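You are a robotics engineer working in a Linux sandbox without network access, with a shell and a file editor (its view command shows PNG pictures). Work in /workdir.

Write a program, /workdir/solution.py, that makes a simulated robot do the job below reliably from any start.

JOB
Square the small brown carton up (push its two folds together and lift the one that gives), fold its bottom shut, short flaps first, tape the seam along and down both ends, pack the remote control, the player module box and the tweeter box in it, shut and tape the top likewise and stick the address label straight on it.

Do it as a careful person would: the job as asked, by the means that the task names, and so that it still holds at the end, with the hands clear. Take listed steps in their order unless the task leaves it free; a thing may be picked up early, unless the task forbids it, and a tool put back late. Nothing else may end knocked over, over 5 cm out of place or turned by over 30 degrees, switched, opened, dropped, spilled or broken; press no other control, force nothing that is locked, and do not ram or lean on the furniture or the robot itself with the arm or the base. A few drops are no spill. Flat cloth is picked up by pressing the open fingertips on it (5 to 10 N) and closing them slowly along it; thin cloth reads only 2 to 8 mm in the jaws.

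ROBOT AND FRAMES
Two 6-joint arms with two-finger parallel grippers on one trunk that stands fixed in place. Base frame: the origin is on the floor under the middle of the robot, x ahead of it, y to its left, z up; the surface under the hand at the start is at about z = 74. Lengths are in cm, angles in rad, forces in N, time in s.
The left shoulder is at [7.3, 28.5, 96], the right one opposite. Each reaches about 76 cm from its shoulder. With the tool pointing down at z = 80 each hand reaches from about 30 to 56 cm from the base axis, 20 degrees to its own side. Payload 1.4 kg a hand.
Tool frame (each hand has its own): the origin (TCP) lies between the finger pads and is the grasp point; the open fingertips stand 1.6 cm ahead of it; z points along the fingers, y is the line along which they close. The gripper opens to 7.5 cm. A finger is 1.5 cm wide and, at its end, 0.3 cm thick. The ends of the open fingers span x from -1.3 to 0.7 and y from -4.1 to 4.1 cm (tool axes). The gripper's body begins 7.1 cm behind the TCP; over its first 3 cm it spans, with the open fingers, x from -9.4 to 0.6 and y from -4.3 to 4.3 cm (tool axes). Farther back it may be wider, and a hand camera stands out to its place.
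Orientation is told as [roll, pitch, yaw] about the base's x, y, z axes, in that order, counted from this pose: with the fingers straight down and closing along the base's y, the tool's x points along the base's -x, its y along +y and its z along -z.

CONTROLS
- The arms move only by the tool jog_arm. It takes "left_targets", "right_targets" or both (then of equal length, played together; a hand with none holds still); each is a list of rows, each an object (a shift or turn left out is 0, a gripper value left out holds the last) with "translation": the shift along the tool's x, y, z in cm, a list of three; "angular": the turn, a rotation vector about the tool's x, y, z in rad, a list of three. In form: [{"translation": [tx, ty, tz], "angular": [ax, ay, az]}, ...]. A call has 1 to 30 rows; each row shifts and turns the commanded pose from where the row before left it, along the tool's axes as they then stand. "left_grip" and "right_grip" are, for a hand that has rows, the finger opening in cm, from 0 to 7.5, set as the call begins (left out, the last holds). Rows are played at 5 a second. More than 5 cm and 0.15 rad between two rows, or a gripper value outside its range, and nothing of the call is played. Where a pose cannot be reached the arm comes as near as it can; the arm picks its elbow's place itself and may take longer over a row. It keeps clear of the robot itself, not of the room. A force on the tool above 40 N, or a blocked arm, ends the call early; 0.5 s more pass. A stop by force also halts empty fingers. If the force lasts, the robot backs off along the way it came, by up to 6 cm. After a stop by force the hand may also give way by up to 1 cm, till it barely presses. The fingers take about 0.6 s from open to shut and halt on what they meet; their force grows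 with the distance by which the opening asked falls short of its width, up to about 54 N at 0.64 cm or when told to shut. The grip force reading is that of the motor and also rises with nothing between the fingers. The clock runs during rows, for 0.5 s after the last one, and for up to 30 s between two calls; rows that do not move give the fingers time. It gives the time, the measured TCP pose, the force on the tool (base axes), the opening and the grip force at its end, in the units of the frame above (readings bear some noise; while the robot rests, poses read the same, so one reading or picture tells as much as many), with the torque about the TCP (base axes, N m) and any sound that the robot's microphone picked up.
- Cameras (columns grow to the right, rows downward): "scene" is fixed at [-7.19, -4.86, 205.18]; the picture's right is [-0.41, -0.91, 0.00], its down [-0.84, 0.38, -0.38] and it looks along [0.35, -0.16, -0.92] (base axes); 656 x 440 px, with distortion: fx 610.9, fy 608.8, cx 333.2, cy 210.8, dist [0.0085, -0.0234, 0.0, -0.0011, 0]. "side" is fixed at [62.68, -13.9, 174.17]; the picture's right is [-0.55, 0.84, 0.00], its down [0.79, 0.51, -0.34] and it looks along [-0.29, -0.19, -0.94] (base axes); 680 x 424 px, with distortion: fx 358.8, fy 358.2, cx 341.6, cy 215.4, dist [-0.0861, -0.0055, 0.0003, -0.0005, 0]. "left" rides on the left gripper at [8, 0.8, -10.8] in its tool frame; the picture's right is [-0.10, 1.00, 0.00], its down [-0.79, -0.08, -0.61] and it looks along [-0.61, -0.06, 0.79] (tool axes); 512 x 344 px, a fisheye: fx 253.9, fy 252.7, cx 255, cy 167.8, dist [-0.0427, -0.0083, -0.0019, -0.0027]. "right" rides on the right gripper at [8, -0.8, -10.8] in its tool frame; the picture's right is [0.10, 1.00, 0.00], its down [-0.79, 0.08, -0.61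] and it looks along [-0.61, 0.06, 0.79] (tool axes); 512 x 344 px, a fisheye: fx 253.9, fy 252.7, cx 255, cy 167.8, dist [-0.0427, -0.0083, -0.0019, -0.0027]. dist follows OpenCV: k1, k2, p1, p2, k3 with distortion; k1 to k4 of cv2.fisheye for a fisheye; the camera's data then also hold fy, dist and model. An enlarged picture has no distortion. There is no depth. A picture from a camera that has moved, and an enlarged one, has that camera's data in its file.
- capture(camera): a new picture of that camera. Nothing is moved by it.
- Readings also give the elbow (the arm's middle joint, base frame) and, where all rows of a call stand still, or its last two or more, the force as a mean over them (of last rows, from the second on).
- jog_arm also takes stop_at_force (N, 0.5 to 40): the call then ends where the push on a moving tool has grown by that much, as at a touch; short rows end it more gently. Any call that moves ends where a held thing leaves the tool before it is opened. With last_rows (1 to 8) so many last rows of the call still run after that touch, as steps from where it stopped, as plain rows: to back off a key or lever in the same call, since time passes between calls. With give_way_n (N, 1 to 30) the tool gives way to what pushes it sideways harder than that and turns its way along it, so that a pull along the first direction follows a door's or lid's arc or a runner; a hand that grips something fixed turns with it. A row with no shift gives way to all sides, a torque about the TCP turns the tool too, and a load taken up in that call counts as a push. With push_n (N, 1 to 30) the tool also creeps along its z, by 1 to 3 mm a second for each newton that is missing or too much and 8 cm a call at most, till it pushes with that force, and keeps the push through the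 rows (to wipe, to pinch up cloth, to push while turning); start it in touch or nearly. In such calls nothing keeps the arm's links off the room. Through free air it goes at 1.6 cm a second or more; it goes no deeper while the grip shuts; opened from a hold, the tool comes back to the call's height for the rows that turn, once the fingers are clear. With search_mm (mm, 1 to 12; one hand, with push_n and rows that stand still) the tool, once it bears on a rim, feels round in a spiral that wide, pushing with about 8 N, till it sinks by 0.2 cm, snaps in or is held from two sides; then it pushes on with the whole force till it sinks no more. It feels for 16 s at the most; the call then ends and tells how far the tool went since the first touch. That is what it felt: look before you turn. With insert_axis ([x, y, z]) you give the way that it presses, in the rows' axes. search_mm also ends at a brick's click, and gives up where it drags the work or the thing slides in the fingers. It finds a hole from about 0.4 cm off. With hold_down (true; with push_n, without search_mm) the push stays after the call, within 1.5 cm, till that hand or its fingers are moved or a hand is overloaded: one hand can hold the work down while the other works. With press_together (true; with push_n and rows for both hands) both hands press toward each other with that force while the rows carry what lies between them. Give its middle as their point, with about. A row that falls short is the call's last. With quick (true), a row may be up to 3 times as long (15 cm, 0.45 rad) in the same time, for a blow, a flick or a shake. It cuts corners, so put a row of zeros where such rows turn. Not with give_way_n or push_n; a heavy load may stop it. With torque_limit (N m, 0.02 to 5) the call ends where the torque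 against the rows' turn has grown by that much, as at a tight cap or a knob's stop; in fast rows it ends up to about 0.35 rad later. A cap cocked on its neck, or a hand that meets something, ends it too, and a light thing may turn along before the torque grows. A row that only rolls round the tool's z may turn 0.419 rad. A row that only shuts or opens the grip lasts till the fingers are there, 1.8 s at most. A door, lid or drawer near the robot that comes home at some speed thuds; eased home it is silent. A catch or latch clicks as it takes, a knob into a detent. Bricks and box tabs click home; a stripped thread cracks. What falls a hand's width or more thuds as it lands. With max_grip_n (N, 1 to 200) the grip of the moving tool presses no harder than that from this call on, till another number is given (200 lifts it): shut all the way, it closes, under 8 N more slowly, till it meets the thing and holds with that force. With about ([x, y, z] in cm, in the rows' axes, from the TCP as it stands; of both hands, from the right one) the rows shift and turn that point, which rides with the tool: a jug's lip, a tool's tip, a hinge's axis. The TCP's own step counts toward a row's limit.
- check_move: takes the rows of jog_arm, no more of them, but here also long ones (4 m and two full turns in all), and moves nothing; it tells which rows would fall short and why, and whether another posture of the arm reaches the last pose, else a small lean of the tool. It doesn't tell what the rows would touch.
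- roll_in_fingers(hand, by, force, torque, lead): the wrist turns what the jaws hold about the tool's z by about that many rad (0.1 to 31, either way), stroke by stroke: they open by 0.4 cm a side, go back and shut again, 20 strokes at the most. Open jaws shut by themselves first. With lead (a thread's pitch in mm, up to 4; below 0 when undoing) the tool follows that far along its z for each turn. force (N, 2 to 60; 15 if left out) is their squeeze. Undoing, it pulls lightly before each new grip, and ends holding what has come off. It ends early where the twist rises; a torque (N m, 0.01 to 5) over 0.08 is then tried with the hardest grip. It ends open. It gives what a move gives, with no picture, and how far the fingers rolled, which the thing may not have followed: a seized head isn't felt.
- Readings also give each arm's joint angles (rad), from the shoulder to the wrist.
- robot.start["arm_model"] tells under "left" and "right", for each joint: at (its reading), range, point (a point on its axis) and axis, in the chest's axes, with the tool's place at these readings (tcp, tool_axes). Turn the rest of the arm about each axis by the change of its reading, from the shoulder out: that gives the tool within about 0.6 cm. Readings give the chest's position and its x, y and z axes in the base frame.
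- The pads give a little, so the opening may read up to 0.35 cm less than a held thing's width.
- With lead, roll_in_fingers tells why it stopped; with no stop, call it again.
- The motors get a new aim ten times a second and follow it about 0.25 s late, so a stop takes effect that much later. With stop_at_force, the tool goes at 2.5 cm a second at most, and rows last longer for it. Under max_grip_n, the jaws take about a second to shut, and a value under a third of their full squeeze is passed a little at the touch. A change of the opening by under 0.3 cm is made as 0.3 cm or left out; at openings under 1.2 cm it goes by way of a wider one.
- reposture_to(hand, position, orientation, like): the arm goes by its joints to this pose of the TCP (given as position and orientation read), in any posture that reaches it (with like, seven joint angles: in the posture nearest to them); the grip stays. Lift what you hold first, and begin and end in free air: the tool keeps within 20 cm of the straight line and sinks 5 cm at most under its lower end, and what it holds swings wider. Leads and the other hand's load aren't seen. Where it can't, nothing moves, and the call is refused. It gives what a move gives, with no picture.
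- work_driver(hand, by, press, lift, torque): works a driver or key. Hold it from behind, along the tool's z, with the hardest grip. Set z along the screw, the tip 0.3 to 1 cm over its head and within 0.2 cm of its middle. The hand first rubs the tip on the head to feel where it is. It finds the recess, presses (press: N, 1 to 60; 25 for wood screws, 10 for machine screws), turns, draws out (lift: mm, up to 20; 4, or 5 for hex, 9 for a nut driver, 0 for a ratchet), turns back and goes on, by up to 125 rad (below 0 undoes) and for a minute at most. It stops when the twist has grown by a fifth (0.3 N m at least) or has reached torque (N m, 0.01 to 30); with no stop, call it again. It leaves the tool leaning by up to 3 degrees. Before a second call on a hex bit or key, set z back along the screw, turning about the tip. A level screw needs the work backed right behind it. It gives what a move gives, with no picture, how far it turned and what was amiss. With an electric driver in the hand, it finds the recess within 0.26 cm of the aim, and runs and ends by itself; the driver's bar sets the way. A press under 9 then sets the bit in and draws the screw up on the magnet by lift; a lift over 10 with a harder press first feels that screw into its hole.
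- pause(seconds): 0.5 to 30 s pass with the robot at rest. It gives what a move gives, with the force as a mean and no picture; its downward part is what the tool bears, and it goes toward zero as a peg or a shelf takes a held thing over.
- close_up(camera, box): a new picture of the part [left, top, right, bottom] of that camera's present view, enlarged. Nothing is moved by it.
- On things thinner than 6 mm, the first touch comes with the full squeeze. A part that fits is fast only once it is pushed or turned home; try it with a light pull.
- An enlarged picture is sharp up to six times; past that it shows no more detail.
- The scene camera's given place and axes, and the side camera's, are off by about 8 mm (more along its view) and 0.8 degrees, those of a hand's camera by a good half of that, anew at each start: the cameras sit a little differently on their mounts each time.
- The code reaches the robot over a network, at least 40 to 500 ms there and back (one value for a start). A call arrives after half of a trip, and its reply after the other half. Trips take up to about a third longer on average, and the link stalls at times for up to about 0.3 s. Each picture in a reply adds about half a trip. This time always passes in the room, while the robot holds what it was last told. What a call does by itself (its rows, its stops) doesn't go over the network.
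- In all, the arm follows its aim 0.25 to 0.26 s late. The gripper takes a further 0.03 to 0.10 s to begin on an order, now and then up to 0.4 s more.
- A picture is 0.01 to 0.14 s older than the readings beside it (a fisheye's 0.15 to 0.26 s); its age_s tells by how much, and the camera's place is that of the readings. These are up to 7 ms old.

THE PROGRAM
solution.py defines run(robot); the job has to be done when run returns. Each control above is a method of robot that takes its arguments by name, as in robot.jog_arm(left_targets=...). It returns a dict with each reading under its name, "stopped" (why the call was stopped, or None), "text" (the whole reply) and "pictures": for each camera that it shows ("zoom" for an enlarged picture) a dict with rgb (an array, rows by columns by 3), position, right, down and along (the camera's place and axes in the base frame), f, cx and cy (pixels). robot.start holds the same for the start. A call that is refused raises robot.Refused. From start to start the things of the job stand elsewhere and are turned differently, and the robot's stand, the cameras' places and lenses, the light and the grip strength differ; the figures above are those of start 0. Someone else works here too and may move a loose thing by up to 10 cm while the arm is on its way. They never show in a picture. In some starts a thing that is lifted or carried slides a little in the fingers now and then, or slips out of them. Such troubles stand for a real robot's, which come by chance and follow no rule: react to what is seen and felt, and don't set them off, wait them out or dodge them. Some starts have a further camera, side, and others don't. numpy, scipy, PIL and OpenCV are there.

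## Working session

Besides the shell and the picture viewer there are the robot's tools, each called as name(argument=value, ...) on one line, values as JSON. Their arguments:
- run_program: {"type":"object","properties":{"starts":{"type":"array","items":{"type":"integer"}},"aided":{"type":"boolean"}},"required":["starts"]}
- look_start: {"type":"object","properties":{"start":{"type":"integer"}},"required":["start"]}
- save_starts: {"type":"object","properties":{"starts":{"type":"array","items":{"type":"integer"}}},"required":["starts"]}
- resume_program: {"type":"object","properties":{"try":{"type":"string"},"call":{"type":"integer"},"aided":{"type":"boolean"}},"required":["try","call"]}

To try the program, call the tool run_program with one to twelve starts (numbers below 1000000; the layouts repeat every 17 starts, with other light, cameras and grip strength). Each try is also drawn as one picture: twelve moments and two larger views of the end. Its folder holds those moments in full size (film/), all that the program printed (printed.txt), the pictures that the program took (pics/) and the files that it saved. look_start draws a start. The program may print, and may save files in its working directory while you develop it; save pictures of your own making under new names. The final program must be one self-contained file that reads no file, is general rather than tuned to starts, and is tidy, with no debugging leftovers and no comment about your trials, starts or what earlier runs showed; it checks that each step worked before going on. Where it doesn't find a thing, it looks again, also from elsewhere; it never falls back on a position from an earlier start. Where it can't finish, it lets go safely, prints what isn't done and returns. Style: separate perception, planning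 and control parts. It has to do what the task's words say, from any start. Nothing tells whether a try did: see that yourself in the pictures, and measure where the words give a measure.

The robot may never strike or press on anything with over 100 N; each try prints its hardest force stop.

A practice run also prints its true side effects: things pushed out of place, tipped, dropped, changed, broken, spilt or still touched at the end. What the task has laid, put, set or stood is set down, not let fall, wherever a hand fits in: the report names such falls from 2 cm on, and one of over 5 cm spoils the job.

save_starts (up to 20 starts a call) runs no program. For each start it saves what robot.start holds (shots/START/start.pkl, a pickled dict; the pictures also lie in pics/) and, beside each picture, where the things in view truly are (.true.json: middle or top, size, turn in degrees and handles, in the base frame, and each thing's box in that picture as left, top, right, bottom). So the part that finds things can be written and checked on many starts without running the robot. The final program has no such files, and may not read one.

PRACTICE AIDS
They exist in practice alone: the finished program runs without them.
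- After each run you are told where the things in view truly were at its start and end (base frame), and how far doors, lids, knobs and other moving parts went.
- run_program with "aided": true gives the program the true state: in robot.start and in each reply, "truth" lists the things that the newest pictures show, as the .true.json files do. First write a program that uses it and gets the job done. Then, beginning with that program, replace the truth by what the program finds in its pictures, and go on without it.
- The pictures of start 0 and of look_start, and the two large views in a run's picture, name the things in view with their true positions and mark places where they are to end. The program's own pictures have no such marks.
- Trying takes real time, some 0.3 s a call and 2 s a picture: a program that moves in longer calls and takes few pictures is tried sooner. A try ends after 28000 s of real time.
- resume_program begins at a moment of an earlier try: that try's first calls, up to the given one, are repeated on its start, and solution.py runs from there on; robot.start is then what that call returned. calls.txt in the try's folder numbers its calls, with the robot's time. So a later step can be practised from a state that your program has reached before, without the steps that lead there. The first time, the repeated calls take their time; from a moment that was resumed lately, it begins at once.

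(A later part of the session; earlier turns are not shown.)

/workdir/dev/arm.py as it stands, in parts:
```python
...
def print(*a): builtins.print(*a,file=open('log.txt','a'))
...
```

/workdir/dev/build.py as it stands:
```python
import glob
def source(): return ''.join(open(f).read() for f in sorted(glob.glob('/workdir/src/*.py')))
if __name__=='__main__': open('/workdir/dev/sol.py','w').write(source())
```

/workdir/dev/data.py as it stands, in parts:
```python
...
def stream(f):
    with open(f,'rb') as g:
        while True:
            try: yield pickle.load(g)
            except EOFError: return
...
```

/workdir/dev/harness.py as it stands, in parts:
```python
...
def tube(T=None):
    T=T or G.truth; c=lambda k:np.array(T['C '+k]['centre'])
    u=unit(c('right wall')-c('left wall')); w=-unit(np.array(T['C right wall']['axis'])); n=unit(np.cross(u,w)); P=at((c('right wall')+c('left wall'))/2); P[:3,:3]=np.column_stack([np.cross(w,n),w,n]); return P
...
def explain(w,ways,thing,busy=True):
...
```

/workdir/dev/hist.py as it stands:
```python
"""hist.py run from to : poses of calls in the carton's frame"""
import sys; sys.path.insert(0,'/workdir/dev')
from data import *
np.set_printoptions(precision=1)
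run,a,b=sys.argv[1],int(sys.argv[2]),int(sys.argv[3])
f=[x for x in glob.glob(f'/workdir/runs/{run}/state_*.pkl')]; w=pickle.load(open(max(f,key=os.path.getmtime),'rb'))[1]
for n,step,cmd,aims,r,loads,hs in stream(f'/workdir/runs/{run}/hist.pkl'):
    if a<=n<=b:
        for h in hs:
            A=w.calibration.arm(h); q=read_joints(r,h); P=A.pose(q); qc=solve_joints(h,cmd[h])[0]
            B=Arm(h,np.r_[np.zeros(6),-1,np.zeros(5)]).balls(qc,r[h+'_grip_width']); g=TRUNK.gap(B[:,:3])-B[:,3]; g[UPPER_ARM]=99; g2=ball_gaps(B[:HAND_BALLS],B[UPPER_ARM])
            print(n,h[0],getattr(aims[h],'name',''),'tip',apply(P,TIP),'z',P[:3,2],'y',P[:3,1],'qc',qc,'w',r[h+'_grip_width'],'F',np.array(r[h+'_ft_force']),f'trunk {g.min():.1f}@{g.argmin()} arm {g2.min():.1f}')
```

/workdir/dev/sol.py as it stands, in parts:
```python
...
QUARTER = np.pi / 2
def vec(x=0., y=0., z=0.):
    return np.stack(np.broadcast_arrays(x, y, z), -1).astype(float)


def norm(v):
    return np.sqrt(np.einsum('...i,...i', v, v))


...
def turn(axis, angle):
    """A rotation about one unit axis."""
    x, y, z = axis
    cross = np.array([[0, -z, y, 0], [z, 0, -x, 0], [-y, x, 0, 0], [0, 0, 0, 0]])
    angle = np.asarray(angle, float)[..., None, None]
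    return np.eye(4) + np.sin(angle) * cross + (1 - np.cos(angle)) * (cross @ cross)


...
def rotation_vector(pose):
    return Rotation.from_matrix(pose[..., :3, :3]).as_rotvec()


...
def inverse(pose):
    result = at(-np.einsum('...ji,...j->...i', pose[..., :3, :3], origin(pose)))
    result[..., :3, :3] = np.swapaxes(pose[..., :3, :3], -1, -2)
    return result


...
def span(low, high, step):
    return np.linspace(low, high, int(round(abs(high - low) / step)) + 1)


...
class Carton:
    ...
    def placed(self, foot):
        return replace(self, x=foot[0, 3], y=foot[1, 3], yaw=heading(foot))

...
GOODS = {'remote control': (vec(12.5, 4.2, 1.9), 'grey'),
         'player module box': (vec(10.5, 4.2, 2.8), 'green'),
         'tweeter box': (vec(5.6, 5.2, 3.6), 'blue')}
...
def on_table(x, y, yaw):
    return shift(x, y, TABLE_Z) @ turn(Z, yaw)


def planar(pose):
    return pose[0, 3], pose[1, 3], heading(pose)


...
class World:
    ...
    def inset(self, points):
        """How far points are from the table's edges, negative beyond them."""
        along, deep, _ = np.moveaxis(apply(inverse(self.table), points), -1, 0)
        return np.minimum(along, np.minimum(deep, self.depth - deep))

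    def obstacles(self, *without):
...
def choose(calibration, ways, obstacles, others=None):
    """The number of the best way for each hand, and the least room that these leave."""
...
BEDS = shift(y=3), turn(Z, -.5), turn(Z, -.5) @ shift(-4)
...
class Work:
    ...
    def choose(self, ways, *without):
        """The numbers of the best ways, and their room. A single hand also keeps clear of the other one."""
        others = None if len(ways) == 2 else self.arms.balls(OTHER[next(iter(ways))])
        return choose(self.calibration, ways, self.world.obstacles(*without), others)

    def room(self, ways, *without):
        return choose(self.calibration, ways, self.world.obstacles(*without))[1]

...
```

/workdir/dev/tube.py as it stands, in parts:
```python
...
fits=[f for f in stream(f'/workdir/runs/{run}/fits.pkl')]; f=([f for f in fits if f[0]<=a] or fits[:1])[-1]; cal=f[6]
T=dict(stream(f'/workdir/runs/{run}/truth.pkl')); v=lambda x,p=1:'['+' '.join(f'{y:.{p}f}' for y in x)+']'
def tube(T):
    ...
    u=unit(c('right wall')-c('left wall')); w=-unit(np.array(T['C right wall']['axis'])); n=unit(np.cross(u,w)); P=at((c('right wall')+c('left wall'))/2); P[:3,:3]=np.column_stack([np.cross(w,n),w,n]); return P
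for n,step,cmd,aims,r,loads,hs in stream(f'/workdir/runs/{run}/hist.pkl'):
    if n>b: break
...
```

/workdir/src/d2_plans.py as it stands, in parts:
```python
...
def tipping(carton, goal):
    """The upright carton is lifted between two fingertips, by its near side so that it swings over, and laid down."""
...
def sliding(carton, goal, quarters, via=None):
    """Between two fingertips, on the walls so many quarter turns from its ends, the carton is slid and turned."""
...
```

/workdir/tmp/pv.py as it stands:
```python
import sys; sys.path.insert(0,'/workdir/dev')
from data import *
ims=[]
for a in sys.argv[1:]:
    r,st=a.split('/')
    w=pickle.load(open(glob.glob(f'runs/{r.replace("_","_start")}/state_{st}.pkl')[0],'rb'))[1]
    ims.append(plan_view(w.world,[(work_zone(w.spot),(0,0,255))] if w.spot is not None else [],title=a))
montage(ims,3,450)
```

View /workdir/tmp/a.png

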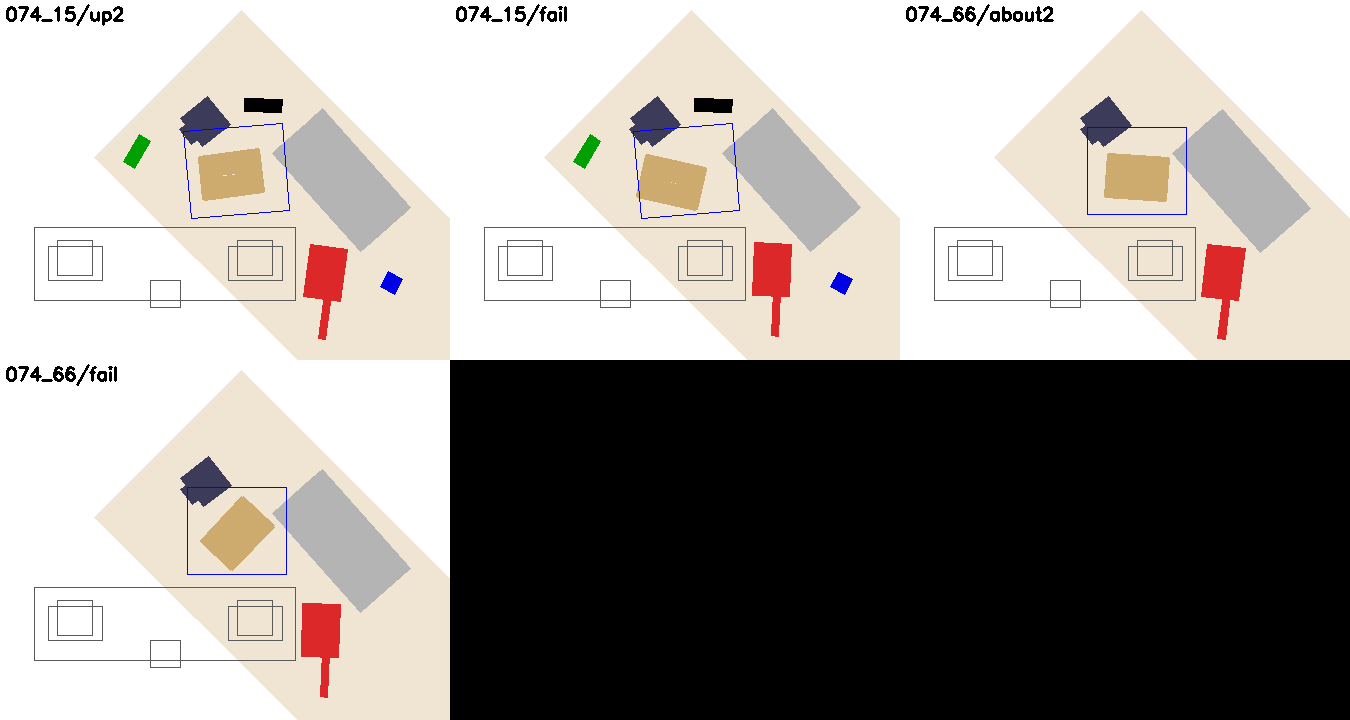

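```bash
cd /workdir && sed -n '89,127p;140,196p' src/d2_plans.py; cat > tmp/t2.py <<'E'
import sys; sys.path.insert(0,'/workdir/dev')
from data import *
from harness import explain
w=pickle.load(open('runs/074_start66/state_fail.pkl','rb'))[1]; c=w.world.carton
print(planar(w.spot),planar(w.bed),planar(c.foot))
for a in (1.2,1.57,1.9,2.27):
  for q in (0,-1,-2):
    W=sliding(c,w.spot@turn(Z,a),q); print(a,q,round(w.room(W,'carton'),1),explain(w,W,'carton'))
w=pickle.load(open('runs/074_start15/state_up2.pkl','rb'))[1]; c=w.world.carton
print(planar(w.spot),planar(w.bed),planar(c.foot))
for cc in (c,c.placed(w.spot)):
    W=tipping(cc,w.bed); print(round(w.room(W,'carton'),1),explain(w,W,'carton'))
E
python3 dev/build.py; python3 tmp/t2.py
```

```text
def clasp(side, reach, tilt, lean, swivel):
    """Tool poses, in a frame across the carton, with the fingertips on the wall at this side."""
    return touch(side * reach * X, side * X, posture(QUARTER, tilt, side * lean) @ turn(Z, swivel))


def turning_over(carton, goal, shares, clearance):
    """Poses of the carton's middle as its near side goes up, with its lowest edge just above the table."""
    poses = blend(carton.foot, goal, shares) @ turn(X, -QUARTER * np.array(shares))
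    rims = passing(carton.boxes().rim_points(), carton.middle, [poses])
    return raised(poses, TABLE_Z + np.array(clearance) - rims[..., 2].min(1))


def flap_grip(carton, flap, along, slant):
    """Tool poses with the jaws round a flap's edge, slanted along it to the right or away from the robot."""
    return carton.hinges()[flap] @ turn(Z, np.pi * (flap >= FAR)) @ shift(along, 0, FLAP - 1.4) @ posture(0, slant)


def raising(carton, goal, hand):
    """A hand lifts the lying carton by its upper near flap and stands it on its far edge.

    From there it tips upright with the flap loose between the jaws.
    """
    short, side = np.array([.3, .15, 0]), SIDE[hand]
    on_edge, *tipped = goal @ shift(y=-WIDTH / 2) @ turn(X, short - QUARTER) @ shift(0, -carton.rolled().height, WIDTH / 2)
    middles = [*turning_over(carton, goal @ shift(y=-5), [.1, .35, .55], [4.5, 4.5, 3.5]), raised(on_edge, 2.2), on_edge]
    along, slant, slope = grid(span(0, 6, 1), span(.45, 1.05, .15), [.1, .2, .3])

    def grip(middle, pitch=0.):
        pose = inverse(carton.middle) @ flap_grip(carton, FAR, side * along, -side * slant) @ turn(Z, np.pi * (side > 0))
        return middle @ at(origin(pose)) @ turn(X, pitch) @ attitude(pose)

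    first, settled = grip(carton.middle, -slope), [grip(*tip) for tip in zip(tipped, short[0] - short[1:])]
    ready = at(rotate(carton.foot, vec(0, -4.5, .7))) @ first
    body = place_balls(grip(carton.middle), np.vstack([GRIPPER_BALLS + [0, 0, 0, 1] * (GRIPPER_BALLS[:, :1] > 0), FINGER_BALLS[4:]]))
    crowded = np.maximum(.8 + body[..., 3] - carton.boxes().without(4 + FAR).gap(body[..., :3]), 0).max(1)
    return {hand: Ways(5.5, -.1 * along - 5 * slope - slant - 8 * crowded,
                       swept=passing(carton.boxes().rim_points(), carton.middle, middles), ready=[ready], reach=[first],
                       swing=[grip(middle) for middle in middles], settle=settled, leave=[raised(settled[-1] @ shift(z=-3), 5)])}

def tipping(carton, goal):
    """The upright carton is lifted between two fingertips, by its near side so that it swings over, and laid down."""
    pivot = shift(0, -4, -1)
    middles = turning_over(carton, goal, [0, .45, .75, 1, 1], [0, .5, 1.5, 5, 0])
    swept = passing(carton.boxes().rim_points(), carton.middle, middles[1:])
    first, *swing, last = at(origin(middles @ pivot)) @ turn(Z, heading(middles))
    tilt, amount, lean, swivel = grid(span(.45, 1.2, .15), [1.05, 1.25, 1.45], [.55, .75, .95], [-.4, 0, .4])
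    ways = {}
    for hand, side in SIDE.items():
        def hold(frame, swung, force=6., up=.45, off=0.):
            pose = frame @ clasp(side, LENGTH / 2 + CARD + off, tilt - swung * amount, lean, swivel)
            return pushing(pose, rotate(frame, vec(-side * force, 0, up)))

        ways[hand] = Ways(0, 2 * amount - lean, swept=swept,
                          ready=[hold(first, 0, 0, 0, 2.5)], pinch=[hold(first, 0, 0, 0), hold(first, 0)],
                          swing=[hold(frame, swung) for frame, swung in zip(swing, (.45, .75, 1))],
                          lower=[hold(raised(last, 2), 1), hold(last, 1, up=-1.5)],
                          leave=[hold(last, 1, 0, 0), hold(last, 1, 0, 0, 2.5)])
    return ways


def swerving(carton, goal, obstacles):
    """Poses of the carton's foot on its way to a goal, and their least room. The way bends where it would pass close to something."""
    obstacles, rim, chance = obstacles + TRUNK, apply(inverse(carton.foot), carton.boxes().rim_points(.08)), np.random.default_rng(0)
    first, last = vec(*planar(carton.foot)), vec(*planar(goal))
    last[2] = first[2] + wrap(last[2] - first[2])
    bend = middle = (first + last) / 2
    for scatter, count in ((0, 1), (1, 300), (.5, 200), (.25, 200), (.1, 100)):
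        bends = bend + scatter * (chance.normal(size=(count, 3)) * [2, 2, .3] + chance.uniform(-.45, .45, (count, 1)) * (last - first))
        ways = on_table(*np.concatenate([np.linspace(first, bends, 7)[1:], np.linspace(bends, last, 7)[1:]]).T)
        gaps = np.minimum(obstacles.gap(apply(ways[:, :, None], rim)).min(2), 2)
        best = np.argmin(((2 - gaps) ** 4).mean(1) ** .25 + .01 * norm((bends - middle) * [1, 1, 15]))
        bend = bends[best]
        if gaps[best].min() > min(1.5, gaps[best, 0] - .1, gaps[best, -1] - .1):
            break
    return ways[best], gaps[best].min()


def sliding(carton, goal, quarters, via=None):
    """Between two fingertips, on the walls so many quarter turns from its ends, the carton is slid and turned."""
    feet = blend(carton.foot, goal, span(0, 1, 1 / 6)) if via is None else np.array([carton.foot, *via, goal])
    reach = (WIDTH if quarters % 2 else LENGTH) / 2 + CARD
    frames = feet @ shift(z=carton.height + 1) @ turn(Z, quarters * QUARTER)
    swept = passing(carton.boxes().rim_points(.12), carton.foot, feet[1:])
    tilt, lean, swivel = grid(span(-.8, .8, .27), [.25, .5], span(-1.6, 1.6, .4))
    ways = {}
    for hand, side in SIDE.items():
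        on, off = clasp(side, reach, tilt, lean, swivel), clasp(side, reach + 2.2, tilt, lean, swivel)
        fingers = place_balls(frames[0] @ on, np.vstack([FINGER_BALLS[3:], GRIPPER_BALLS]))
        crowded = np.maximum(.8 + fingers[..., 3] - carton.boxes().gap(fingers[..., :3]), 0).max(1)
        ways[hand] = Ways(0, 2 * lean - abs(tilt) - .4 * abs(swivel) - 5 * crowded, swept=swept,
                          ready=[frames[0] @ off], pinch=[frames[0] @ on],
                          slide=[pushing(frame @ on, rotate(frame, -4.5 * side * X)) for frame in frames],
                          leave=[frames[-1] @ on, frames[-1] @ off])
    return ways


(np.float64(34.0), np.float64(-24.0), np.float64(-1.5707963267948966)) (np.float64(34.0), np.float64(-24.0), np.float64(-2.0707963267948966)) (np.float64(34.14240917781982), np.float64(-24.054139019471048), np.float64(-0.7687637868978492))
1.2 0 0.3 r:obst:ready0@22
1.2 -1 1.3 pair/swept
1.2 -2 -21.2 l:reach:ready0@0
1.57 0 -0.7 r:reach:leave10@0
1.57 -1 1.4 pair/swept
1.57 -2 -21.2 l:reach:ready0@0
1.9 0 -10.2 l:self:slide8@30
1.9 -1 0.5 l:self:leave10@30
1.9 -2 -21.2 l:reach:ready0@0
2.27 0 -11.1 pair/swept
2.27 -1 -1.9 l:self:leave10@30
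2.27 -2 -21.2 l:reach:ready0@0
(np.float64(34.0), np.float64(-24.0), np.float64(-1.4835298641951802)) (np.float64(34.0), np.float64(-24.0), np.float64(-1.9835298641951802)) (np.float64(33.764154616025245), np.float64(-22.11620445562477), np.float64(-1.4420030695658206))
-0.5 l:self:ready0@30
1.9 l:self:ready0@30
```

```bash
cd /workdir && cat > tmp/t2.py <<'E'
import sys; sys.path.insert(0,'/workdir/dev')
from data import *
w=pickle.load(open('runs/074_start15/state_up2.pkl','rb'))[1]; c=w.world.carton
np.set_printoptions(precision=1,linewidth=200)
o=w.world.obstacles('carton',*GOODS); R=lambda W:max(choose(w.calibration,W,o)[1],-9)
ys=span(-28,4,4)[::-1]; xs=span(28,40,3)[::-1]
def strokes(s):
    a=[0,.87,2.27,np.pi]; return min(R(sliding(c.placed(s@turn(Z,a[i])),s@turn(Z,a[i+1]),-i)) for i in range(3))
print(ys)
for x in xs: print(x,np.array([strokes(on_table(x,y,-QUARTER)) for y in ys]),np.array([w.world.inset(vec(x,y,74)) for y in ys]).round())
for yaw,bed in ((-1.57,BEDS[0]),(-1.48,BEDS[1]),(-1.9,BEDS[0])):
  print('tip',yaw)
  for x in xs: print(x,np.array([R(tipping(c.placed(on_table(x,y,yaw)),on_table(x,y,yaw)@bed)) for y in ys]))
E
python3 tmp/t2.py; python3 dev/hist.py 074_start15 449 464 | cut -c1-170
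```

```text
[  4.   0.  -4.  -8. -12. -16. -20. -24. -28.]
40.0 [-9.  -6.3 -3.5 -0.9 -0.5 -0.5 -0.5 -0.7 -2.2] [13. 16. 19. 22. 25. 28. 30. 33. 32.]
37.0 [-6.8 -4.2 -1.4 -0.5 -0.5 -0.5 -0.5 -0.5 -1.2] [12. 15. 17. 20. 23. 26. 29. 32. 34.]
34.0 [-4.7 -2.3 -0.  -0.5 -0.5 -0.5 -0.5  1.  -1.2] [10. 13. 15. 18. 21. 24. 27. 30. 32.]
31.0 [-2.5 -0.   1.4  0.4  0.   0.4  1.8  1.  -1. ] [ 8. 10. 13. 16. 19. 22. 25. 27. 30.]
28.0 [-0.8 -0.8 -0.8 -0.8 -0.8 -0.8 -0.8 -0.8 -0.8] [ 5.  8. 11. 14. 17. 20. 22. 25. 28.]
tip -1.57
40.0 [-9.  -8.4 -5.  -2.4 -2.4 -3.1 -2.2 -3.3 -4. ]
37.0 [-9.  -8.1 -4.7 -1.1 -0.9 -0.9 -0.8 -3.1 -3.6]
34.0 [-9.  -8.3 -4.5 -2.9  0.3 -1.  -1.9 -2.4 -3.2]
31.0 [-9.  -7.1 -4.8 -1.9 -2.2 -3.3 -5.4 -7.8 -4.3]
28.0 [-8.5 -6.3 -3.  -3.2 -5.3 -8.2 -7.6 -8.  -6.3]
tip -1.48
40.0 [-9.  -9.  -7.7 -4.4 -1.1 -2.  -3.3 -1.6 -1.8]
37.0 [-9.  -9.  -6.4 -2.1  0.1 -0.  -1.5  0.4  0.1]
34.0 [-9.  -9.  -9.  -4.5 -3.4  0.1  0.4  1.5  1.1]
31.0 [-9.  -6.7 -4.6 -2.7 -0.1 -0.1 -0.1 -2.5 -2.3]
28.0 [-9.  -6.4 -4.6 -2.9 -2.9 -2.9 -2.9 -2.9 -2.9]
tip -1.9
40.0 [-9.  -9.  -8.4 -5.1 -2.4 -2.4 -3.6 -3.4 -3.5]
37.0 [-9.  -9.  -6.1 -2.8 -0.6 -1.7 -3.5 -3.4 -3.5]
34.0 [-9.  -7.2 -3.9 -0.5 -1.  -3.4 -4.8 -6.  -6.7]
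31.0 [-9.  -6.1 -2.7 -0.5 -3.2 -8.9 -9.  -8.5 -8.4]
28.0 [-8.2 -5.4 -2.5 -3.  -6.8 -9.  -9.  -9.  -9. ]
450 l  tip [28.1 -9.7 84.8] z [ 0.6 -0.7 -0.2] y [0.8 0.6 0.1] qc [-0.8  0.2  1.7  0.6  0.4  0.5] w 0.0 F [0.1 0.3 2. ] trunk 16.7@41 arm 18.1
450 r  tip [ 31.5 -36.2  84.6] z [ 0.7  0.6 -0.3] y [-0.7  0.7 -0.2] qc [-0.3 -0.3  2.   1.3 -0.4 -1.8] w 0.0 F [-0.8  5.6  1.5] trunk 13.1@24 arm 14.6
455 l pinch tip [ 28.3 -12.5  85. ] z [ 0.6 -0.7 -0.2] y [0.8 0.6 0.1] qc [-1.2  0.5  2.6 -1.3 -0.4 -0. ] w 0.0 F [-1.6  9.5 -0.3] trunk 0.2@30 arm 9.2
455 r pinch tip [ 30.8 -33.   85.2] z [ 0.7  0.6 -0.3] y [-0.7  0.7 -0.2] qc [-0.8  0.2  2.6  0.3 -1.3 -1.6] w 0.0 F [ 2.1 -8.9 -0.8] trunk 4.0@30 arm 8.5
456 l swing tip [ 30.4 -12.4  87.7] z [ 0.5 -0.8 -0.3] y [ 0.8  0.5 -0.1] qc [-1.2  0.6  2.4 -1.4 -0.3 -0. ] w 0.0 F [-4.2 11.6 -0.5] trunk 0.6@30 arm 11.4
456 r swing tip [ 30.2 -33.1  87.1] z [ 0.7  0.6 -0.4] y [-0.6  0.8 -0.1] qc [-0.7  0.1  2.8  0.1 -1.3 -1.4] w 0.0 F [ 0.8 -8.   0.3] trunk 1.2@30 arm 4.9
457 l swing tip [ 30.7 -12.4  88.6] z [ 0.4 -0.8 -0.4] y [ 0.8  0.5 -0.2] qc [-1.1  0.3  2.4 -0.9  0.1 -0.2] w 0.0 F [-1.2  7.  -2.4] trunk 2.9@30 arm 12.6
457 r swing tip [ 30.2 -33.1  87.1] z [ 0.7  0.6 -0.4] y [-0.6  0.8 -0.1] qc [-0.6 -0.2  2.7  0.4 -1.1 -1.1] w 0.0 F [ 2.1 -7.1 -0.4] trunk -0.8@30 arm 7.1
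458 l swing tip [ 31.  -12.5  89.2] z [ 0.4 -0.8 -0.4] y [ 0.8  0.5 -0.2] qc [-1.   0.3  2.3 -0.8  0.1 -0.2] w 0.0 F [ 0.5  7.2 -1.8] trunk 3.6@30 arm 13.0
458 r swing tip [ 30.2 -33.1  87.1] z [ 0.7  0.6 -0.4] y [-0.7  0.8 -0.1] qc [-0.6 -0.2  2.7  0.5 -1.  -1.1] w 0.0 F [ 1.  -6.7  0.7] trunk -0.6@30 arm 7.5
459 l swing tip [ 31.2 -12.5  89.6] z [ 0.4 -0.8 -0.4] y [ 0.8  0.5 -0.3] qc [-1.   0.3  2.3 -0.7  0.2 -0.2] w 0.0 F [-0.9  6.4 -1.7] trunk 4.4@30 arm 13.5
459 r swing tip [ 30.1 -33.1  87.1] z [ 0.7  0.6 -0.4] y [-0.7  0.8 -0.1] qc [-0.6 -0.2  2.6  0.5 -1.  -1. ] w 0.0 F [ 1.3 -6.8  0.8] trunk -0.2@30 arm 7.9
460 l swing tip [ 31.3 -12.5  89.8] z [ 0.4 -0.8 -0.4] y [ 0.8  0.5 -0.3] qc [-1.   0.3  2.3 -0.7  0.2 -0.2] w 0.0 F [ 0.1  6.3 -1.4] trunk 4.8@30 arm 13.8
460 r swing tip [ 30.1 -33.1  87.1] z [ 0.7  0.6 -0.4] y [-0.7  0.8 -0.1] qc [-0.6 -0.3  2.6  0.5 -1.  -1. ] w 0.0 F [ 0.9 -7.4  0.3] trunk 0.1@30 arm 8.1
461 l swing tip [ 31.2 -12.6  89.9] z [ 0.4 -0.8 -0.4] y [ 0.8  0.5 -0.3] qc [-1.   0.3  2.3 -0.7  0.3 -0.2] w 0.0 F [ 0.9  8.2 -4. ] trunk 5.0@30 arm 13.9
461 r swing tip [ 30.1 -33.1  87.1] z [ 0.7  0.6 -0.4] y [-0.7  0.8 -0.1] qc [-0.6 -0.3  2.6  0.5 -1.  -1. ] w 0.0 F [ 0.4 -6.5 -0.1] trunk 0.2@30 arm 8.2
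462 l swing tip [ 31.3 -12.6  90. ] z [ 0.3 -0.9 -0.4] y [ 0.8  0.5 -0.3] qc [-1.   0.3  2.2 -0.6  0.3 -0.3] w 0.0 F [ 2.2  4.  -1.4] trunk 5.1@30 arm 14.0
462 r swing tip [ 30.1 -33.1  87.1] z [ 0.7  0.6 -0.4] y [-0.7  0.8 -0.1] qc [-0.6 -0.3  2.6  0.5 -1.  -1. ] w 0.0 F [ 0.5 -6.2  0.2] trunk 0.2@30 arm 8.2
463 l swing tip [ 31.4 -12.6  90.4] z [ 0.3 -0.9 -0.4] y [ 0.8  0.5 -0.3] qc [-1.   0.3  2.2 -0.6  0.3 -0.3] w 0.0 F [-3.3  8.6 -0.4] trunk 5.2@30 arm 14.1
463 r swing tip [ 30.1 -33.   87.1] z [ 0.7  0.6 -0.4] y [-0.6  0.8 -0.1] qc [-0.6 -0.3  2.6  0.5 -1.  -1. ] w 0.0 F [ 0.7 -7.1  0.5] trunk 0.2@30 arm 8.2
464 l swing tip [ 31.6 -12.6  90.5] z [ 0.3 -0.9 -0.4] y [ 0.8  0.5 -0.3] qc [-0.9  0.3  2.2 -0.6  0.3 -0.3] w 0.0 F [ 0.2  6.4 -0.2] trunk 5.7@30 arm 14.3
464 r swing tip [ 30.1 -33.   87.1] z [ 0.7  0.6 -0.4] y [-0.7  0.8 -0.1] qc [-0.6 -0.3  2.6  0.5 -1.  -1. ] w 0.0 F [ 0.5 -6.8  0.3] trunk 0.4@30 arm 8.3
```

```bash
cd /workdir && cat dev/tube.py | head -20; cat > tmp/tip.py <<'E'
import sys; sys.path.insert(0,'/workdir/dev')
from data import *
from harness import tube
np.set_printoptions(precision=1,linewidth=200)
for f in sorted(glob.glob('runs/07[234]*/state_pack1.pkl')):
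    run=f.split('/')[1]; T=dict(stream(f'runs/{run}/truth.pkl')); out=[]; first=None
    for n,step,cmd,aims,r,*_ in stream(f'runs/{run}/hist.pkl'):
        nm=getattr(aims['left'],'name','')
        if step=='up2' and nm==getattr(aims['right'],'name','') and nm in('pinch','swing','lower','leave'):
            if first is None: first=aims
            try: P=tube(T[n]); roll=np.degrees(np.arctan2(-P[2,1],P[2,2]))
            except Exception: roll=np.nan
            out.append(f"{nm[:2]} {roll:.0f}"+(f" a{norm(rotation_vector(inverse(first['left'].pose)@aims['left'].pose)):.2f}/{norm(rotation_vector(inverse(first['right'].pose)@aims['right'].pose)):.2f}" if nm=='swing' else ''))
            if nm=='leave': break
    print(run[1:].replace('start',''),*out,end='; ')
E
python3 tmp/tip.py; python3 dev/tube.py 074_start15 455 492 | cut -c1-100 | awk 'NR%4==1'
```

```text
"""tube.py run a b: true tube pose (full) and hands after each move"""
import sys; sys.path.insert(0,'/workdir/dev')
from data import *
np.set_printoptions(precision=1,suppress=True,linewidth=200)
run,a,b=sys.argv[1],int(sys.argv[2]),int(sys.argv[3])
fits=[f for f in stream(f'/workdir/runs/{run}/fits.pkl')]; f=([f for f in fits if f[0]<=a] or fits[:1])[-1]; cal=f[6]
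T=dict(stream(f'/workdir/runs/{run}/truth.pkl')); v=lambda x,p=1:'['+' '.join(f'{y:.{p}f}' for y in x)+']'
def tube(T):
    c=lambda k:np.array(T['C '+k]['centre'])
    u=unit(c('right wall')-c('left wall')); w=-unit(np.array(T['C right wall']['axis'])); n=unit(np.cross(u,w)); P=at((c('right wall')+c('left wall'))/2); P[:3,:3]=np.column_stack([np.cross(w,n),w,n]); return P
for n,step,cmd,aims,r,loads,hs in stream(f'/workdir/runs/{run}/hist.pkl'):
    if n>b: break
    if n<a: continue
    t=T.get(n,{}); s='?'
    if 'C right wall' in t and 'C left wall' in t:
        P=tube(t); s=f"{v(origin(P)-74*Z)} y{np.degrees(heading(P)):.0f} r{np.degrees(np.arctan2(-P[2,1],P[2,2])):.0f} p{np.degrees(np.arcsin(P[2,0])):.0f} s{t['C right wall']['now']:.0f} "+' '.join(f"{k[2:4]}{k.split()[2][0]}{x['now']:.0f}" for k,x in sorted(t.items()) if 'flap' in k and 'now' in x and abs(x['now'])>2.5 and abs(x['now']-90)>2)
    print(n,getattr(aims[hs[-1]],'name','')[:5],s,*[h[0]+v(apply(cal.arm(h).pose(read_joints(r,h)),TIP)-74*Z)+f"w{r[h+'_grip_width']:.1f}" for h in hs])
72_16 pi 90 sw -3 a1.45/1.05 lo 0 le 0; 72_19 pi 90 sw -22 a1.45/1.05 lo -10 le 0; 72_20 pi 90 sw -16 a1.05/1.25 lo 0 le 0; 72_22 pi 90 sw -6 a1.45/1.05 lo 0 le 0; 72_26 pi 90 sw -24 a1.45/1.05 lo -19 le 0; 72_30 pi 90 sw -7 a1.45/1.05 lo 0 le 0; 72_34 pi 90 sw -10 a1.25/1.25 lo 0 le 0; 72_48 pi 90 sw 0 a1.45/1.05 lo 0 le 0; 72_6 pi 90 sw -29 a1.25/1.25 lo -22 le 0; 72_8 pi 90 sw 6 a1.45/1.05 lo 0 le 0; 73_20 pi 90 sw -17 a1.05/1.25 lo 0 le 0; 73_22 pi 89 sw -1 a1.45/1.05 lo 0 le 0; 73_24 pi 90 sw -8 a1.45/1.05 lo 0 le 0; 73_30 pi 90 sw -27 a1.45/1.05 lo -13 le 0; 73_51 pi 90 sw -10 a1.45/1.25 lo 0 le 0; 73_53 pi 90 sw -32 a1.45/1.05 lo -30 le 0; 73_58 pi nan sw nan a1.45/1.05 lo nan le nan; 73_60 pi 89 sw -16 a1.45/1.05 lo 0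 le 0; 73_61 pi 90 sw -29 a1.45/1.05 lo -17 le 0; 73_65 pi 90 sw -26 a1.45/1.05 lo -14 le 0; 74_51 pi 90 sw -13 a1.25/1.25 lo 0 le 0; 74_52 pi 90 sw -25 a1.45/1.05 lo -19 le 0; 74_54 pi 89 sw -12 a1.25/1.25 lo 0 le 0; 74_56 pi 90 sw -7 a1.45/1.05 lo 0 le 0; 74_58 pi 90 sw 49 a1.45/1.05 lo 82 le 90; 74_59 pi 90 sw -8 a1.45/1.05 lo 0 le 0; 74_64 pi 90 sw -11 a1.45/1.05 lo 0 le 0; 74_65 pi 90 sw -24 a1.45/1.05 lo -17 le 0; 74_66 pi 90 sw -1 a1.16/1.16 lo 0 le 0; 74_67 pi 90 sw -34 a1.45/1.05 lo -33 le 0; 455 pinch [34.0 -22.2 12.0] y98 r90 p0 s89  l[28.3 -12.5 11.0]w0.0 r[30.8 -33.0 11.2]w0.0
459 swing [34.8 -22.9 13.9] y88 r77 p5 s89  l[31.2 -12.5 15.6]w0.0 r[30.2 -33.1 13.1]w0.0
463 swing [34.9 -23.0 14.2] y87 r77 p6 s89  l[31.4 -12.6 16.4]w0.0 r[30.1 -33.0 13.1]w0.0
467 swing [35.0 -23.0 14.3] y86 r77 p7 s89  l[31.6 -12.7 16.7]w0.0 r[30.1 -33.0 13.1]w0.0
471 swing [35.0 -23.0 14.3] y86 r77 p7 s89  l[31.6 -12.7 16.7]w0.0 r[30.1 -33.0 13.1]w0.0
475 swing [35.0 -23.0 14.3] y86 r77 p7 s89  l[31.6 -12.7 16.7]w0.0 r[30.1 -33.0 13.1]w0.0
479 swing [35.0 -23.0 14.3] y86 r77 p7 s89  l[31.6 -12.7 16.7]w0.0 r[30.1 -33.0 13.1]w0.0
483 swing [35.1 -23.0 14.3] y86 r77 p7 s89  l[31.6 -12.7 16.7]w0.0 r[30.1 -33.0 13.1]w0.0
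487 swing [35.1 -23.0 14.3] y86 r77 p7 s89  l[31.6 -12.7 16.7]w0.0 r[30.1 -33.0 13.1]w0.0
491 swing [35.1 -23.0 14.3] y86 r77 p7 s89  l[31.6 -12.7 16.7]w0.0 r[30.1 -33.0 13.1]w0.0
```

```bash
cd /workdir && awk '/== up2/,/== pack1/' runs/074_start58/log.txt | cut -c1-150; a=$(grep "== up2" runs/074_start58/log.txt | cut -d' ' -f1); python3 dev/tube.py 074_start58 $a $((a+40)) | cut -c1-120; python3 tmp/pv.py 074_58/up2 074_56/seal4 074_56/fail
```

```text
524 == up2 t=762 cpu=131
568 == pack1 t=831 cpu=136
527  [36.2 -19.7 11.9] y101 r90 p0 s89  l[30.0 -7.5 11.0]w0.0 r[34.9 -33.7 10.7]w0.0
532 pinch [36.4 -19.9 12.0] y100 r90 p-1 s89  l[30.7 -10.2 11.2]w0.0 r[34.8 -31.3 10.8]w0.0
533 swing [42.0 -18.2 14.5] y102 r49 p6 s89  l[36.2 -9.0 16.8]w0.0 r[39.7 -29.6 17.0]w0.0
534 lower [41.8 -18.6 12.8] y99 r82 p0 s89  l[36.1 -8.8 11.2]w0.0 r[38.8 -29.6 11.4]w0.0
535 leave [40.8 -18.8 11.9] y99 r90 p0 s89  l[35.7 -6.1 11.2]w0.0 r[40.4 -33.0 11.6]w0.0
540  [40.8 -18.8 11.9] y99 r90 p0 s89  l[35.1 -6.2 10.9]w0.0 r[39.3 -32.6 10.5]w0.0
545 pinch [40.6 -18.9 12.0] y98 r90 p-1 s89  l[35.2 -9.3 11.1]w0.0 r[39.8 -29.7 10.8]w0.0
546 swing [38.2 -19.4 13.0] y98 r-3 p-3 s89  l[36.2 -9.1 16.5]w0.0 r[39.6 -29.5 16.8]w0.0
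547 lower [38.4 -19.4 7.8] y96 r0 p-2 s89  l[36.5 -9.1 11.0]w0.0 r[39.3 -29.6 11.4]w0.0
548 leave [38.5 -19.3 7.4] y96 r0 p0 s89  l[35.3 -6.5 11.2]w0.0 r[40.4 -32.7 11.5]w0.0
553  [38.5 -19.3 7.4] y96 r0 p0 s89  l[24.0 -21.4 15.2]w5.5 r[26.9 -27.6 33.7]w0.0
558 reach [38.5 -19.3 7.4] y96 r0 p0 s89  l[29.2 -21.1 14.3]w5.5
559 reach [38.7 -19.3 7.5] y97 r-1 p-0 s89 bat-13 l[29.4 -21.3 15.6]w0.3
560 swing [34.0 -19.4 7.2] y100 r-73 p2 s89  l[38.3 -19.7 18.2]w0.3
561 swing [34.1 -19.2 6.5] y100 r-76 p-0 s89  l[38.4 -19.8 18.3]w1.6
562 settl [35.5 -18.9 5.0] y100 r-90 p0 s89  l[43.3 -19.0 15.0]w1.6
563 settl [35.5 -18.9 5.0] y100 r-90 p0 s89  l[43.4 -19.1 15.3]w4.5
564 leave [35.5 -18.9 5.0] y100 r-90 p0 s89  l[42.6 -16.4 21.1]w4.5
```

View /workdir/tmp/a.png

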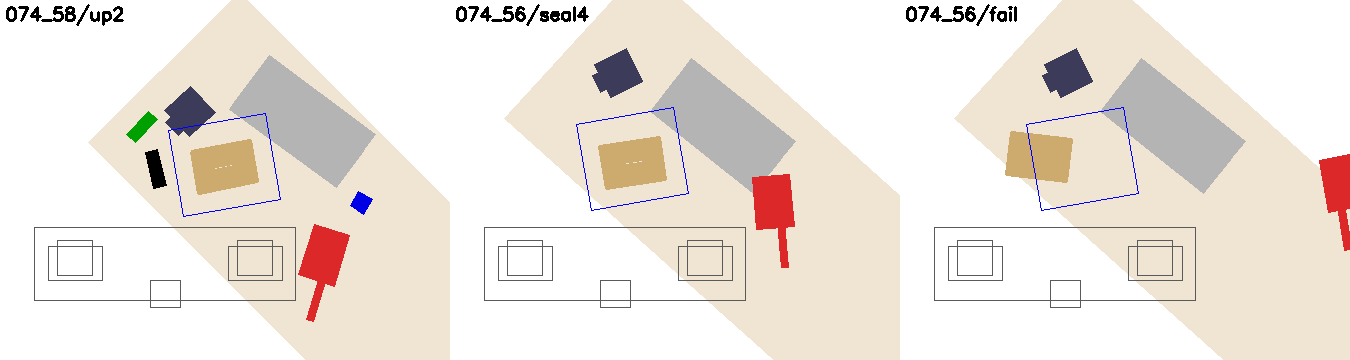

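```bash
cd /workdir && awk '/== seal1/,/== about1/' runs/074_start56/log.txt | cut -c1-150; awk '/== seal3/,/== fail/' runs/074_start56/log.txt | cut -c1-150 | grep -v "judge"; python3 dev/tapes.py 074_start56 | tail -3
```

```text
174 == seal1 t=291 cpu=74
180 judge 0.41 0.41 [-0.1 -0.1 -0.3]
188 fit leriscsi 0.40 [-0.1 -0.1 -0.4] sh87
202 judge 0.38 0.38 0.48 [-0.1 -0.1 -0.2]
322 displace [0.3 1 0] 0.78
337 judge 0.17 0.63 [-0.1 -0.1 -0.6]
417 done rr.s.r.rr.r.s [38 -6 11.9] y-80 r90
417 == about1 t=664 cpu=160
772 == seal3 t=1098 cpu=217
888 held tape [0.1 -0.1] -1.00 [-0.7 -0.2 -0.6]
891 lineup 0.09 true 0.64
967 lineup 0.18 true 0.71
1041 held tape [0 0] 0.00 [0.6 1.3 -1.6]
1042 TEXT stop 5 (right hand): the arm was blocked
1042 TROUBLE a move was stopped play:2506 move:2277 _move:2354 _play:2395 _jog:2412 _give_up:2429
1131 see tape [-1 0.3 -0.5]
1166 TEXT stop 7 (right hand): the held thing left the tool
1166 TROUBLE a move was stopped play:2506 move:2277 _move:2354 _play:2395 _jog:2412 _give_up:2429
1173 see tape rL rest0 [-0.4 0.3 1.3]
1185 see tape [-0.9 0.1 1.1]
1217 held tape [0 -0.1] 0.00 [-0.5 -0.2 -0.7]
1220 lineup -0.77 true 0.63
1248 done r.sr.rs.r.sr.rs.r.rsr.s.r.sr.rr.r.s [37.9 -6.1 5] y99 r-90
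1248 == about2 t=1806 cpu=336
1287 == seal4 t=1856 cpu=342
1332 held tape [0.1 -0.1] 0.00 [-0.6 -0.1 -0.7]
1335 lineup -0.76 true 0.56
1366 see tape [-1 0.5 -1.8]
1426 TEXT heard: thud / stop 13 (right hand): the held thing left the tool
1426 TROUBLE a move was stopped go_to:2502 travel:2559 follow:2317 _play:2395 _jog:2412 _give_up:2429
1445 see tape L None
1451 see tape L None
1451 see tape L* moved26 rest3 [13.9 -5.5 3]
1451 TROUBLE there is no place with enough room seal:3139 ready_gun:3077 righting_place:2176 best_place:2000
1461 see tape [14.9 -5.5 3.3]
1461 TROUBLE there is no place with enough room seal:3139 ready_gun:3077 righting_place:2176 best_place:2000
1471 see tape [14.9 -5.3 1.9]
1471 TROUBLE there is no place with enough room seal:3139 ready_gun:3077 righting_place:2176 best_place:2000
1484 see tape None
1486 TEXT left: row 7 (row 7: meets the other arm; short by 1.2 cm and 0.017 rad)
1487 TEXT left: row 1 (row 1: meets the other arm; short by 2.6 cm and 0.052 rad)
1487 TROUBLE a hand does not reach its aim travel:2559 follow:2317 _play:2395 _jog:2424 _jog:2421 _give_up:2429
1487 FAIL RuntimeError dev patience persist:3284
1487 == fail t=2158 cpu=412Traceback (most recent call last):
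  File "/workdir/dev/tapes.py", line 19, in <module>
    cv2.imwrite('/workdir/tmp/a.png',np.vstack(rows)[...,::-1])
                                     ~~~~~~~~~^^^^^^
    return _nx.concatenate(arrs, 0, dtype=dtype, casting=casting)
           ~~~~~~~~~~~~~~~^^^^^^^^^^^^^^^^^^^^^^^^^^^^^^^^^^^^^^^
ValueError: need at least one array to concatenate
```

View /workdir/tmp/a.png

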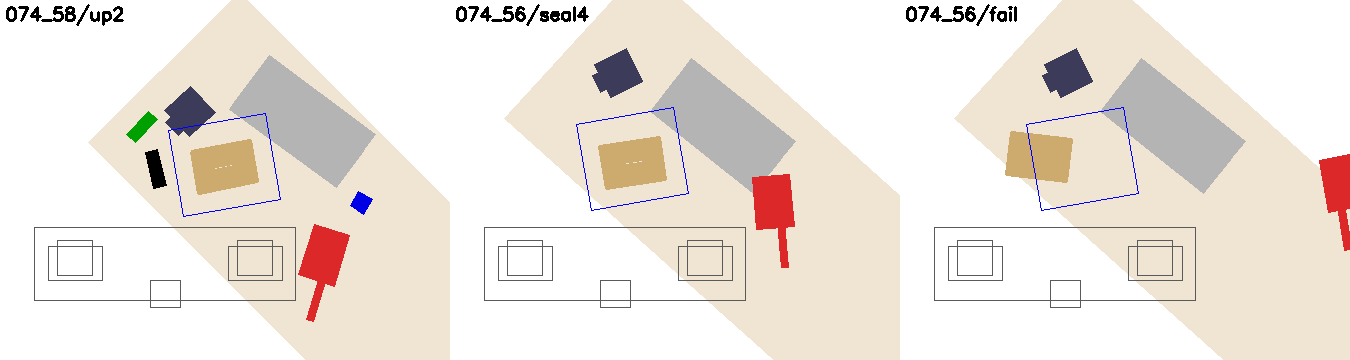

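```bash
cd /workdir && sed -n '322,370p' src/d2_plans.py; python3 dev/tube.py 074_start56 312 330 | cut -c1-130; echo;  python3 dev/tube.py 074_start56 392 408 | cut -c1-130; python3 dev/hist.py 074_start56 318 328 | cut -c1-170 | grep " r "
```

```text
def pressing(carton):
    """The left hand pushes the near flap flat with one finger, and holds the lid shut with one on either flap."""
    tilt, yaw = grid(span(.5, .9, .1), [-.2, 0, .2])
    opening, postures = 4., posture(yaw, tilt)
    finger, start = TIP - (opening / 2 + .15) * Y, min(carton.flaps[NEAR], QUARTER)
    shut = carton.top @ touch(vec(-3.6, 0, 0), Z, postures)

    def near(share, force=0., off=0.):
        return on_flap(carton, NEAR, start + share * (QUARTER - start), postures, vec(-3.6, off, 5.3), force, finger)

    return {LEFT: Ways(opening, -3 * abs(tilt - .8) - 3 * abs(yaw), ready=[raised(near(0, off=1.5).pose, 3)],
                       lower=[near(0, off=1.2), near(0)], fold=[near(share, 1) for share in (.35, .7, 1)],
                       press=[pushing(shut, -17 * Z)], brace=[pushing(shut, rotate(carton.foot, vec(3, 0, -17)))],
                       leave=[shut, raised(shut, 3) @ shift(z=-3), at(rotate(carton.foot, vec(-13, 0, 7))) @ shut])}


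GUN_TILT = .3


def gun_grip(tilt):
    """The tool's pose in the frame of the gun, on the handle and with the camera toward the roller."""
    return shift(-3.9, HANDLE_Y, -.6) @ posture(np.pi, -tilt)


def taping(carton, held=inverse(GUN_LYING @ gun_grip(GUN_TILT))):
    """The roller runs up the right end wall, over the edge and along the seam past its middle. Lifting it cuts the tape."""
    upright, trailing = grid(span(1.4, 1.9, .1), span(.9, 1.9, .2))
    grip = inverse(held @ GUN_LYING)
    wall, roller = LENGTH / 2 + CARD + ROLLER_RADIUS, apply(inverse(grip), ROLLER)

    def gun(along, height, force=vec(), share=0.):
        pose = carton.top @ shift(along, 0, height) @ turn(Y, upright + share * (trailing - upright)) @ turn(X, QUARTER)
        return pushing(pose @ at(-ROLLER) @ grip, rotate(carton.foot, force), roller)

    down = vec(-1.5, 0, -11)
    return {RIGHT: Ways(HANDLE_WIDTH, -3 * abs(upright - 1.5) - abs(trailing - 1.3), carton.boxes(),
                        borne=(apply(inverse(grip), GUN_BALANCE), GUN_WEIGHT * Z),
                        ready=[gun(wall + 3, -6)], touch=[gun(wall, -6), gun(wall, -6, -6.5 * X)],
                        climb=[gun(wall, -1.5, vec(-6.5, 0, 1)), gun(wall - .3, -1, -2 * X), gun(wall - .3, 1, vec(-1.5, 0, 2)),
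                               gun(10, 2.3, Z), gun(8.8, 2.3)],
                        press=[gun(8.8, ROLLER_RADIUS, vec(-.5, 0, -11)), gun(4, ROLLER_RADIUS, down)],
                        roll=[gun(-4, ROLLER_RADIUS, down, 1)],
                        cut=[gun(-4, ROLLER_RADIUS, -X, 1), gun(-4.5, 11, share=1)])}


# =============================================================================
# Planning: what the hands do to the other things
# =============================================================================

315 ready [37.8 -6.1 11.9] y-81 r90 p0 s90  r[42.5 -22.3 29.6]w2.2
318 touch [37.8 -6.1 11.9] y-81 r90 p0 s90  l[36.0 -2.7 17.0]w4.0 r[42.1 -18.7 29.8]w2.2
319 climb [37.6 -4.8 11.9] y-80 r90 p0 s90  l[36.0 -1.9 16.7]w4.0 r[41.9 -16.7 38.1]w2.2
323 climb [37.6 -4.8 11.9] y-80 r90 p0 s90  r[42.1 -15.8 38.0]w2.2
324 press [37.6 -4.8 11.9] y-80 r90 p0 s90  r[38.3 -14.3 28.3]w2.2
325 leave [37.5 -1.2 11.9] y-82 r90 p0 s90  l[35.0 10.4 24.5]w4.0
326 roll [36.9 3.4 11.9] y-95 r90 p0 s90  r[37.2 -8.3 27.4]w2.2
327 cut [38.2 10.4 11.9] y-97 r90 p0 s90  r[40.5 -6.3 46.2]w2.2
329  [38.2 10.4 11.9] y-97 r90 p0 s90  r[37.7 -59.0 43.0]w2.2
330  [38.2 10.4 11.9] y-97 r90 p0 s90  r[13.0 -56.4 6.6]w2.2

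392 climb [38.0 -6.0 11.9] y-80 r90 p0 s90  l[36.3 -1.8 16.7]w4.0 r[42.2 -16.1 38.0]w2.2
396 climb [38.0 -6.0 11.9] y-80 r90 p0 s90  r[42.3 -16.3 38.0]w2.2
397 press [38.0 -6.0 11.9] y-80 r90 p0 s90  r[41.4 -11.5 36.3]w2.2
398 leave [38.0 -6.0 11.9] y-80 r90 p0 s90  l[35.2 10.5 24.4]w4.0
399 roll [38.0 -6.0 11.9] y-80 r90 p0 s90  r[40.6 -7.1 35.5]w2.2
400 cut ? r[40.8 -6.6 46.0]w2.2
402  ? r[31.7 -62.3 43.4]w2.2
403  ? r[9.7 -63.4 13.2]w2.2
404  ? r[12.8 -55.5 6.6]w2.2
406 set_d ? r[12.7 -56.0 1.3]w2.2
407  ? r[12.7 -55.6 1.0]w4.6
408 leave ? r[12.5 -55.6 6.9]w4.6
318 r touch tip [ 42.1 -18.7 103.9] z [ 0.9  0.1 -0.4] y [-0.2  1.  -0. ] qc [ 0.3 -0.5  2.4 -0.1  0.2  0. ] w 2.19 F [-0.6 -9.3 -6.1] trunk 14.4@36 arm 12.6
319 r climb tip [ 42.  -16.7 112.1] z [ 0.9  0.1 -0.4] y [-0.1  1.  -0.1] qc [ 0.5 -0.4  2.3 -0.1  0.1  0.2] w 2.18 F [ 1.7  2.1 -1.4] trunk 14.6@36 arm 13.0
323 r climb tip [ 42.1 -15.8 112.1] z [ 0.9  0.1 -0.4] y [-0.1  1.  -0.1] qc [ 0.5 -0.4  2.   0.3  0.4  0.1] w 2.18 F [ 3.   3.3 -0.2] trunk 15.4@41 arm 16.1
324 r press tip [ 38.3 -14.2 102.3] z [ 0.8 -0.  -0.6] y [-0.2  0.9 -0.3] qc [ 0.6 -0.4  2.   0.3  0.4  0.1] w 2.18 F [-0.4 -8.6 -6.1] trunk 15.6@41 arm 16.2
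326 r roll tip [ 37.2  -8.3 101.5] z [ 0.8  0.1 -0.6] y [-0.2  1.  -0.1] qc [ 0.7 -0.2  2.   0.5  0.5  0.2] w 2.18 F [ 1.7  2.3 -0.7] trunk 14.4@30 arm 15.9
327 r cut tip [ 40.4  -6.3 120.2] z [ 0.9  0.2 -0.4] y [-0.1  1.   0.1] qc [ 0.8 -0.2  2.   0.4  0.5  0.4] w 2.18 F [ -3.6  -5.5 -12.1] trunk 16.0@30 arm 15.9
```

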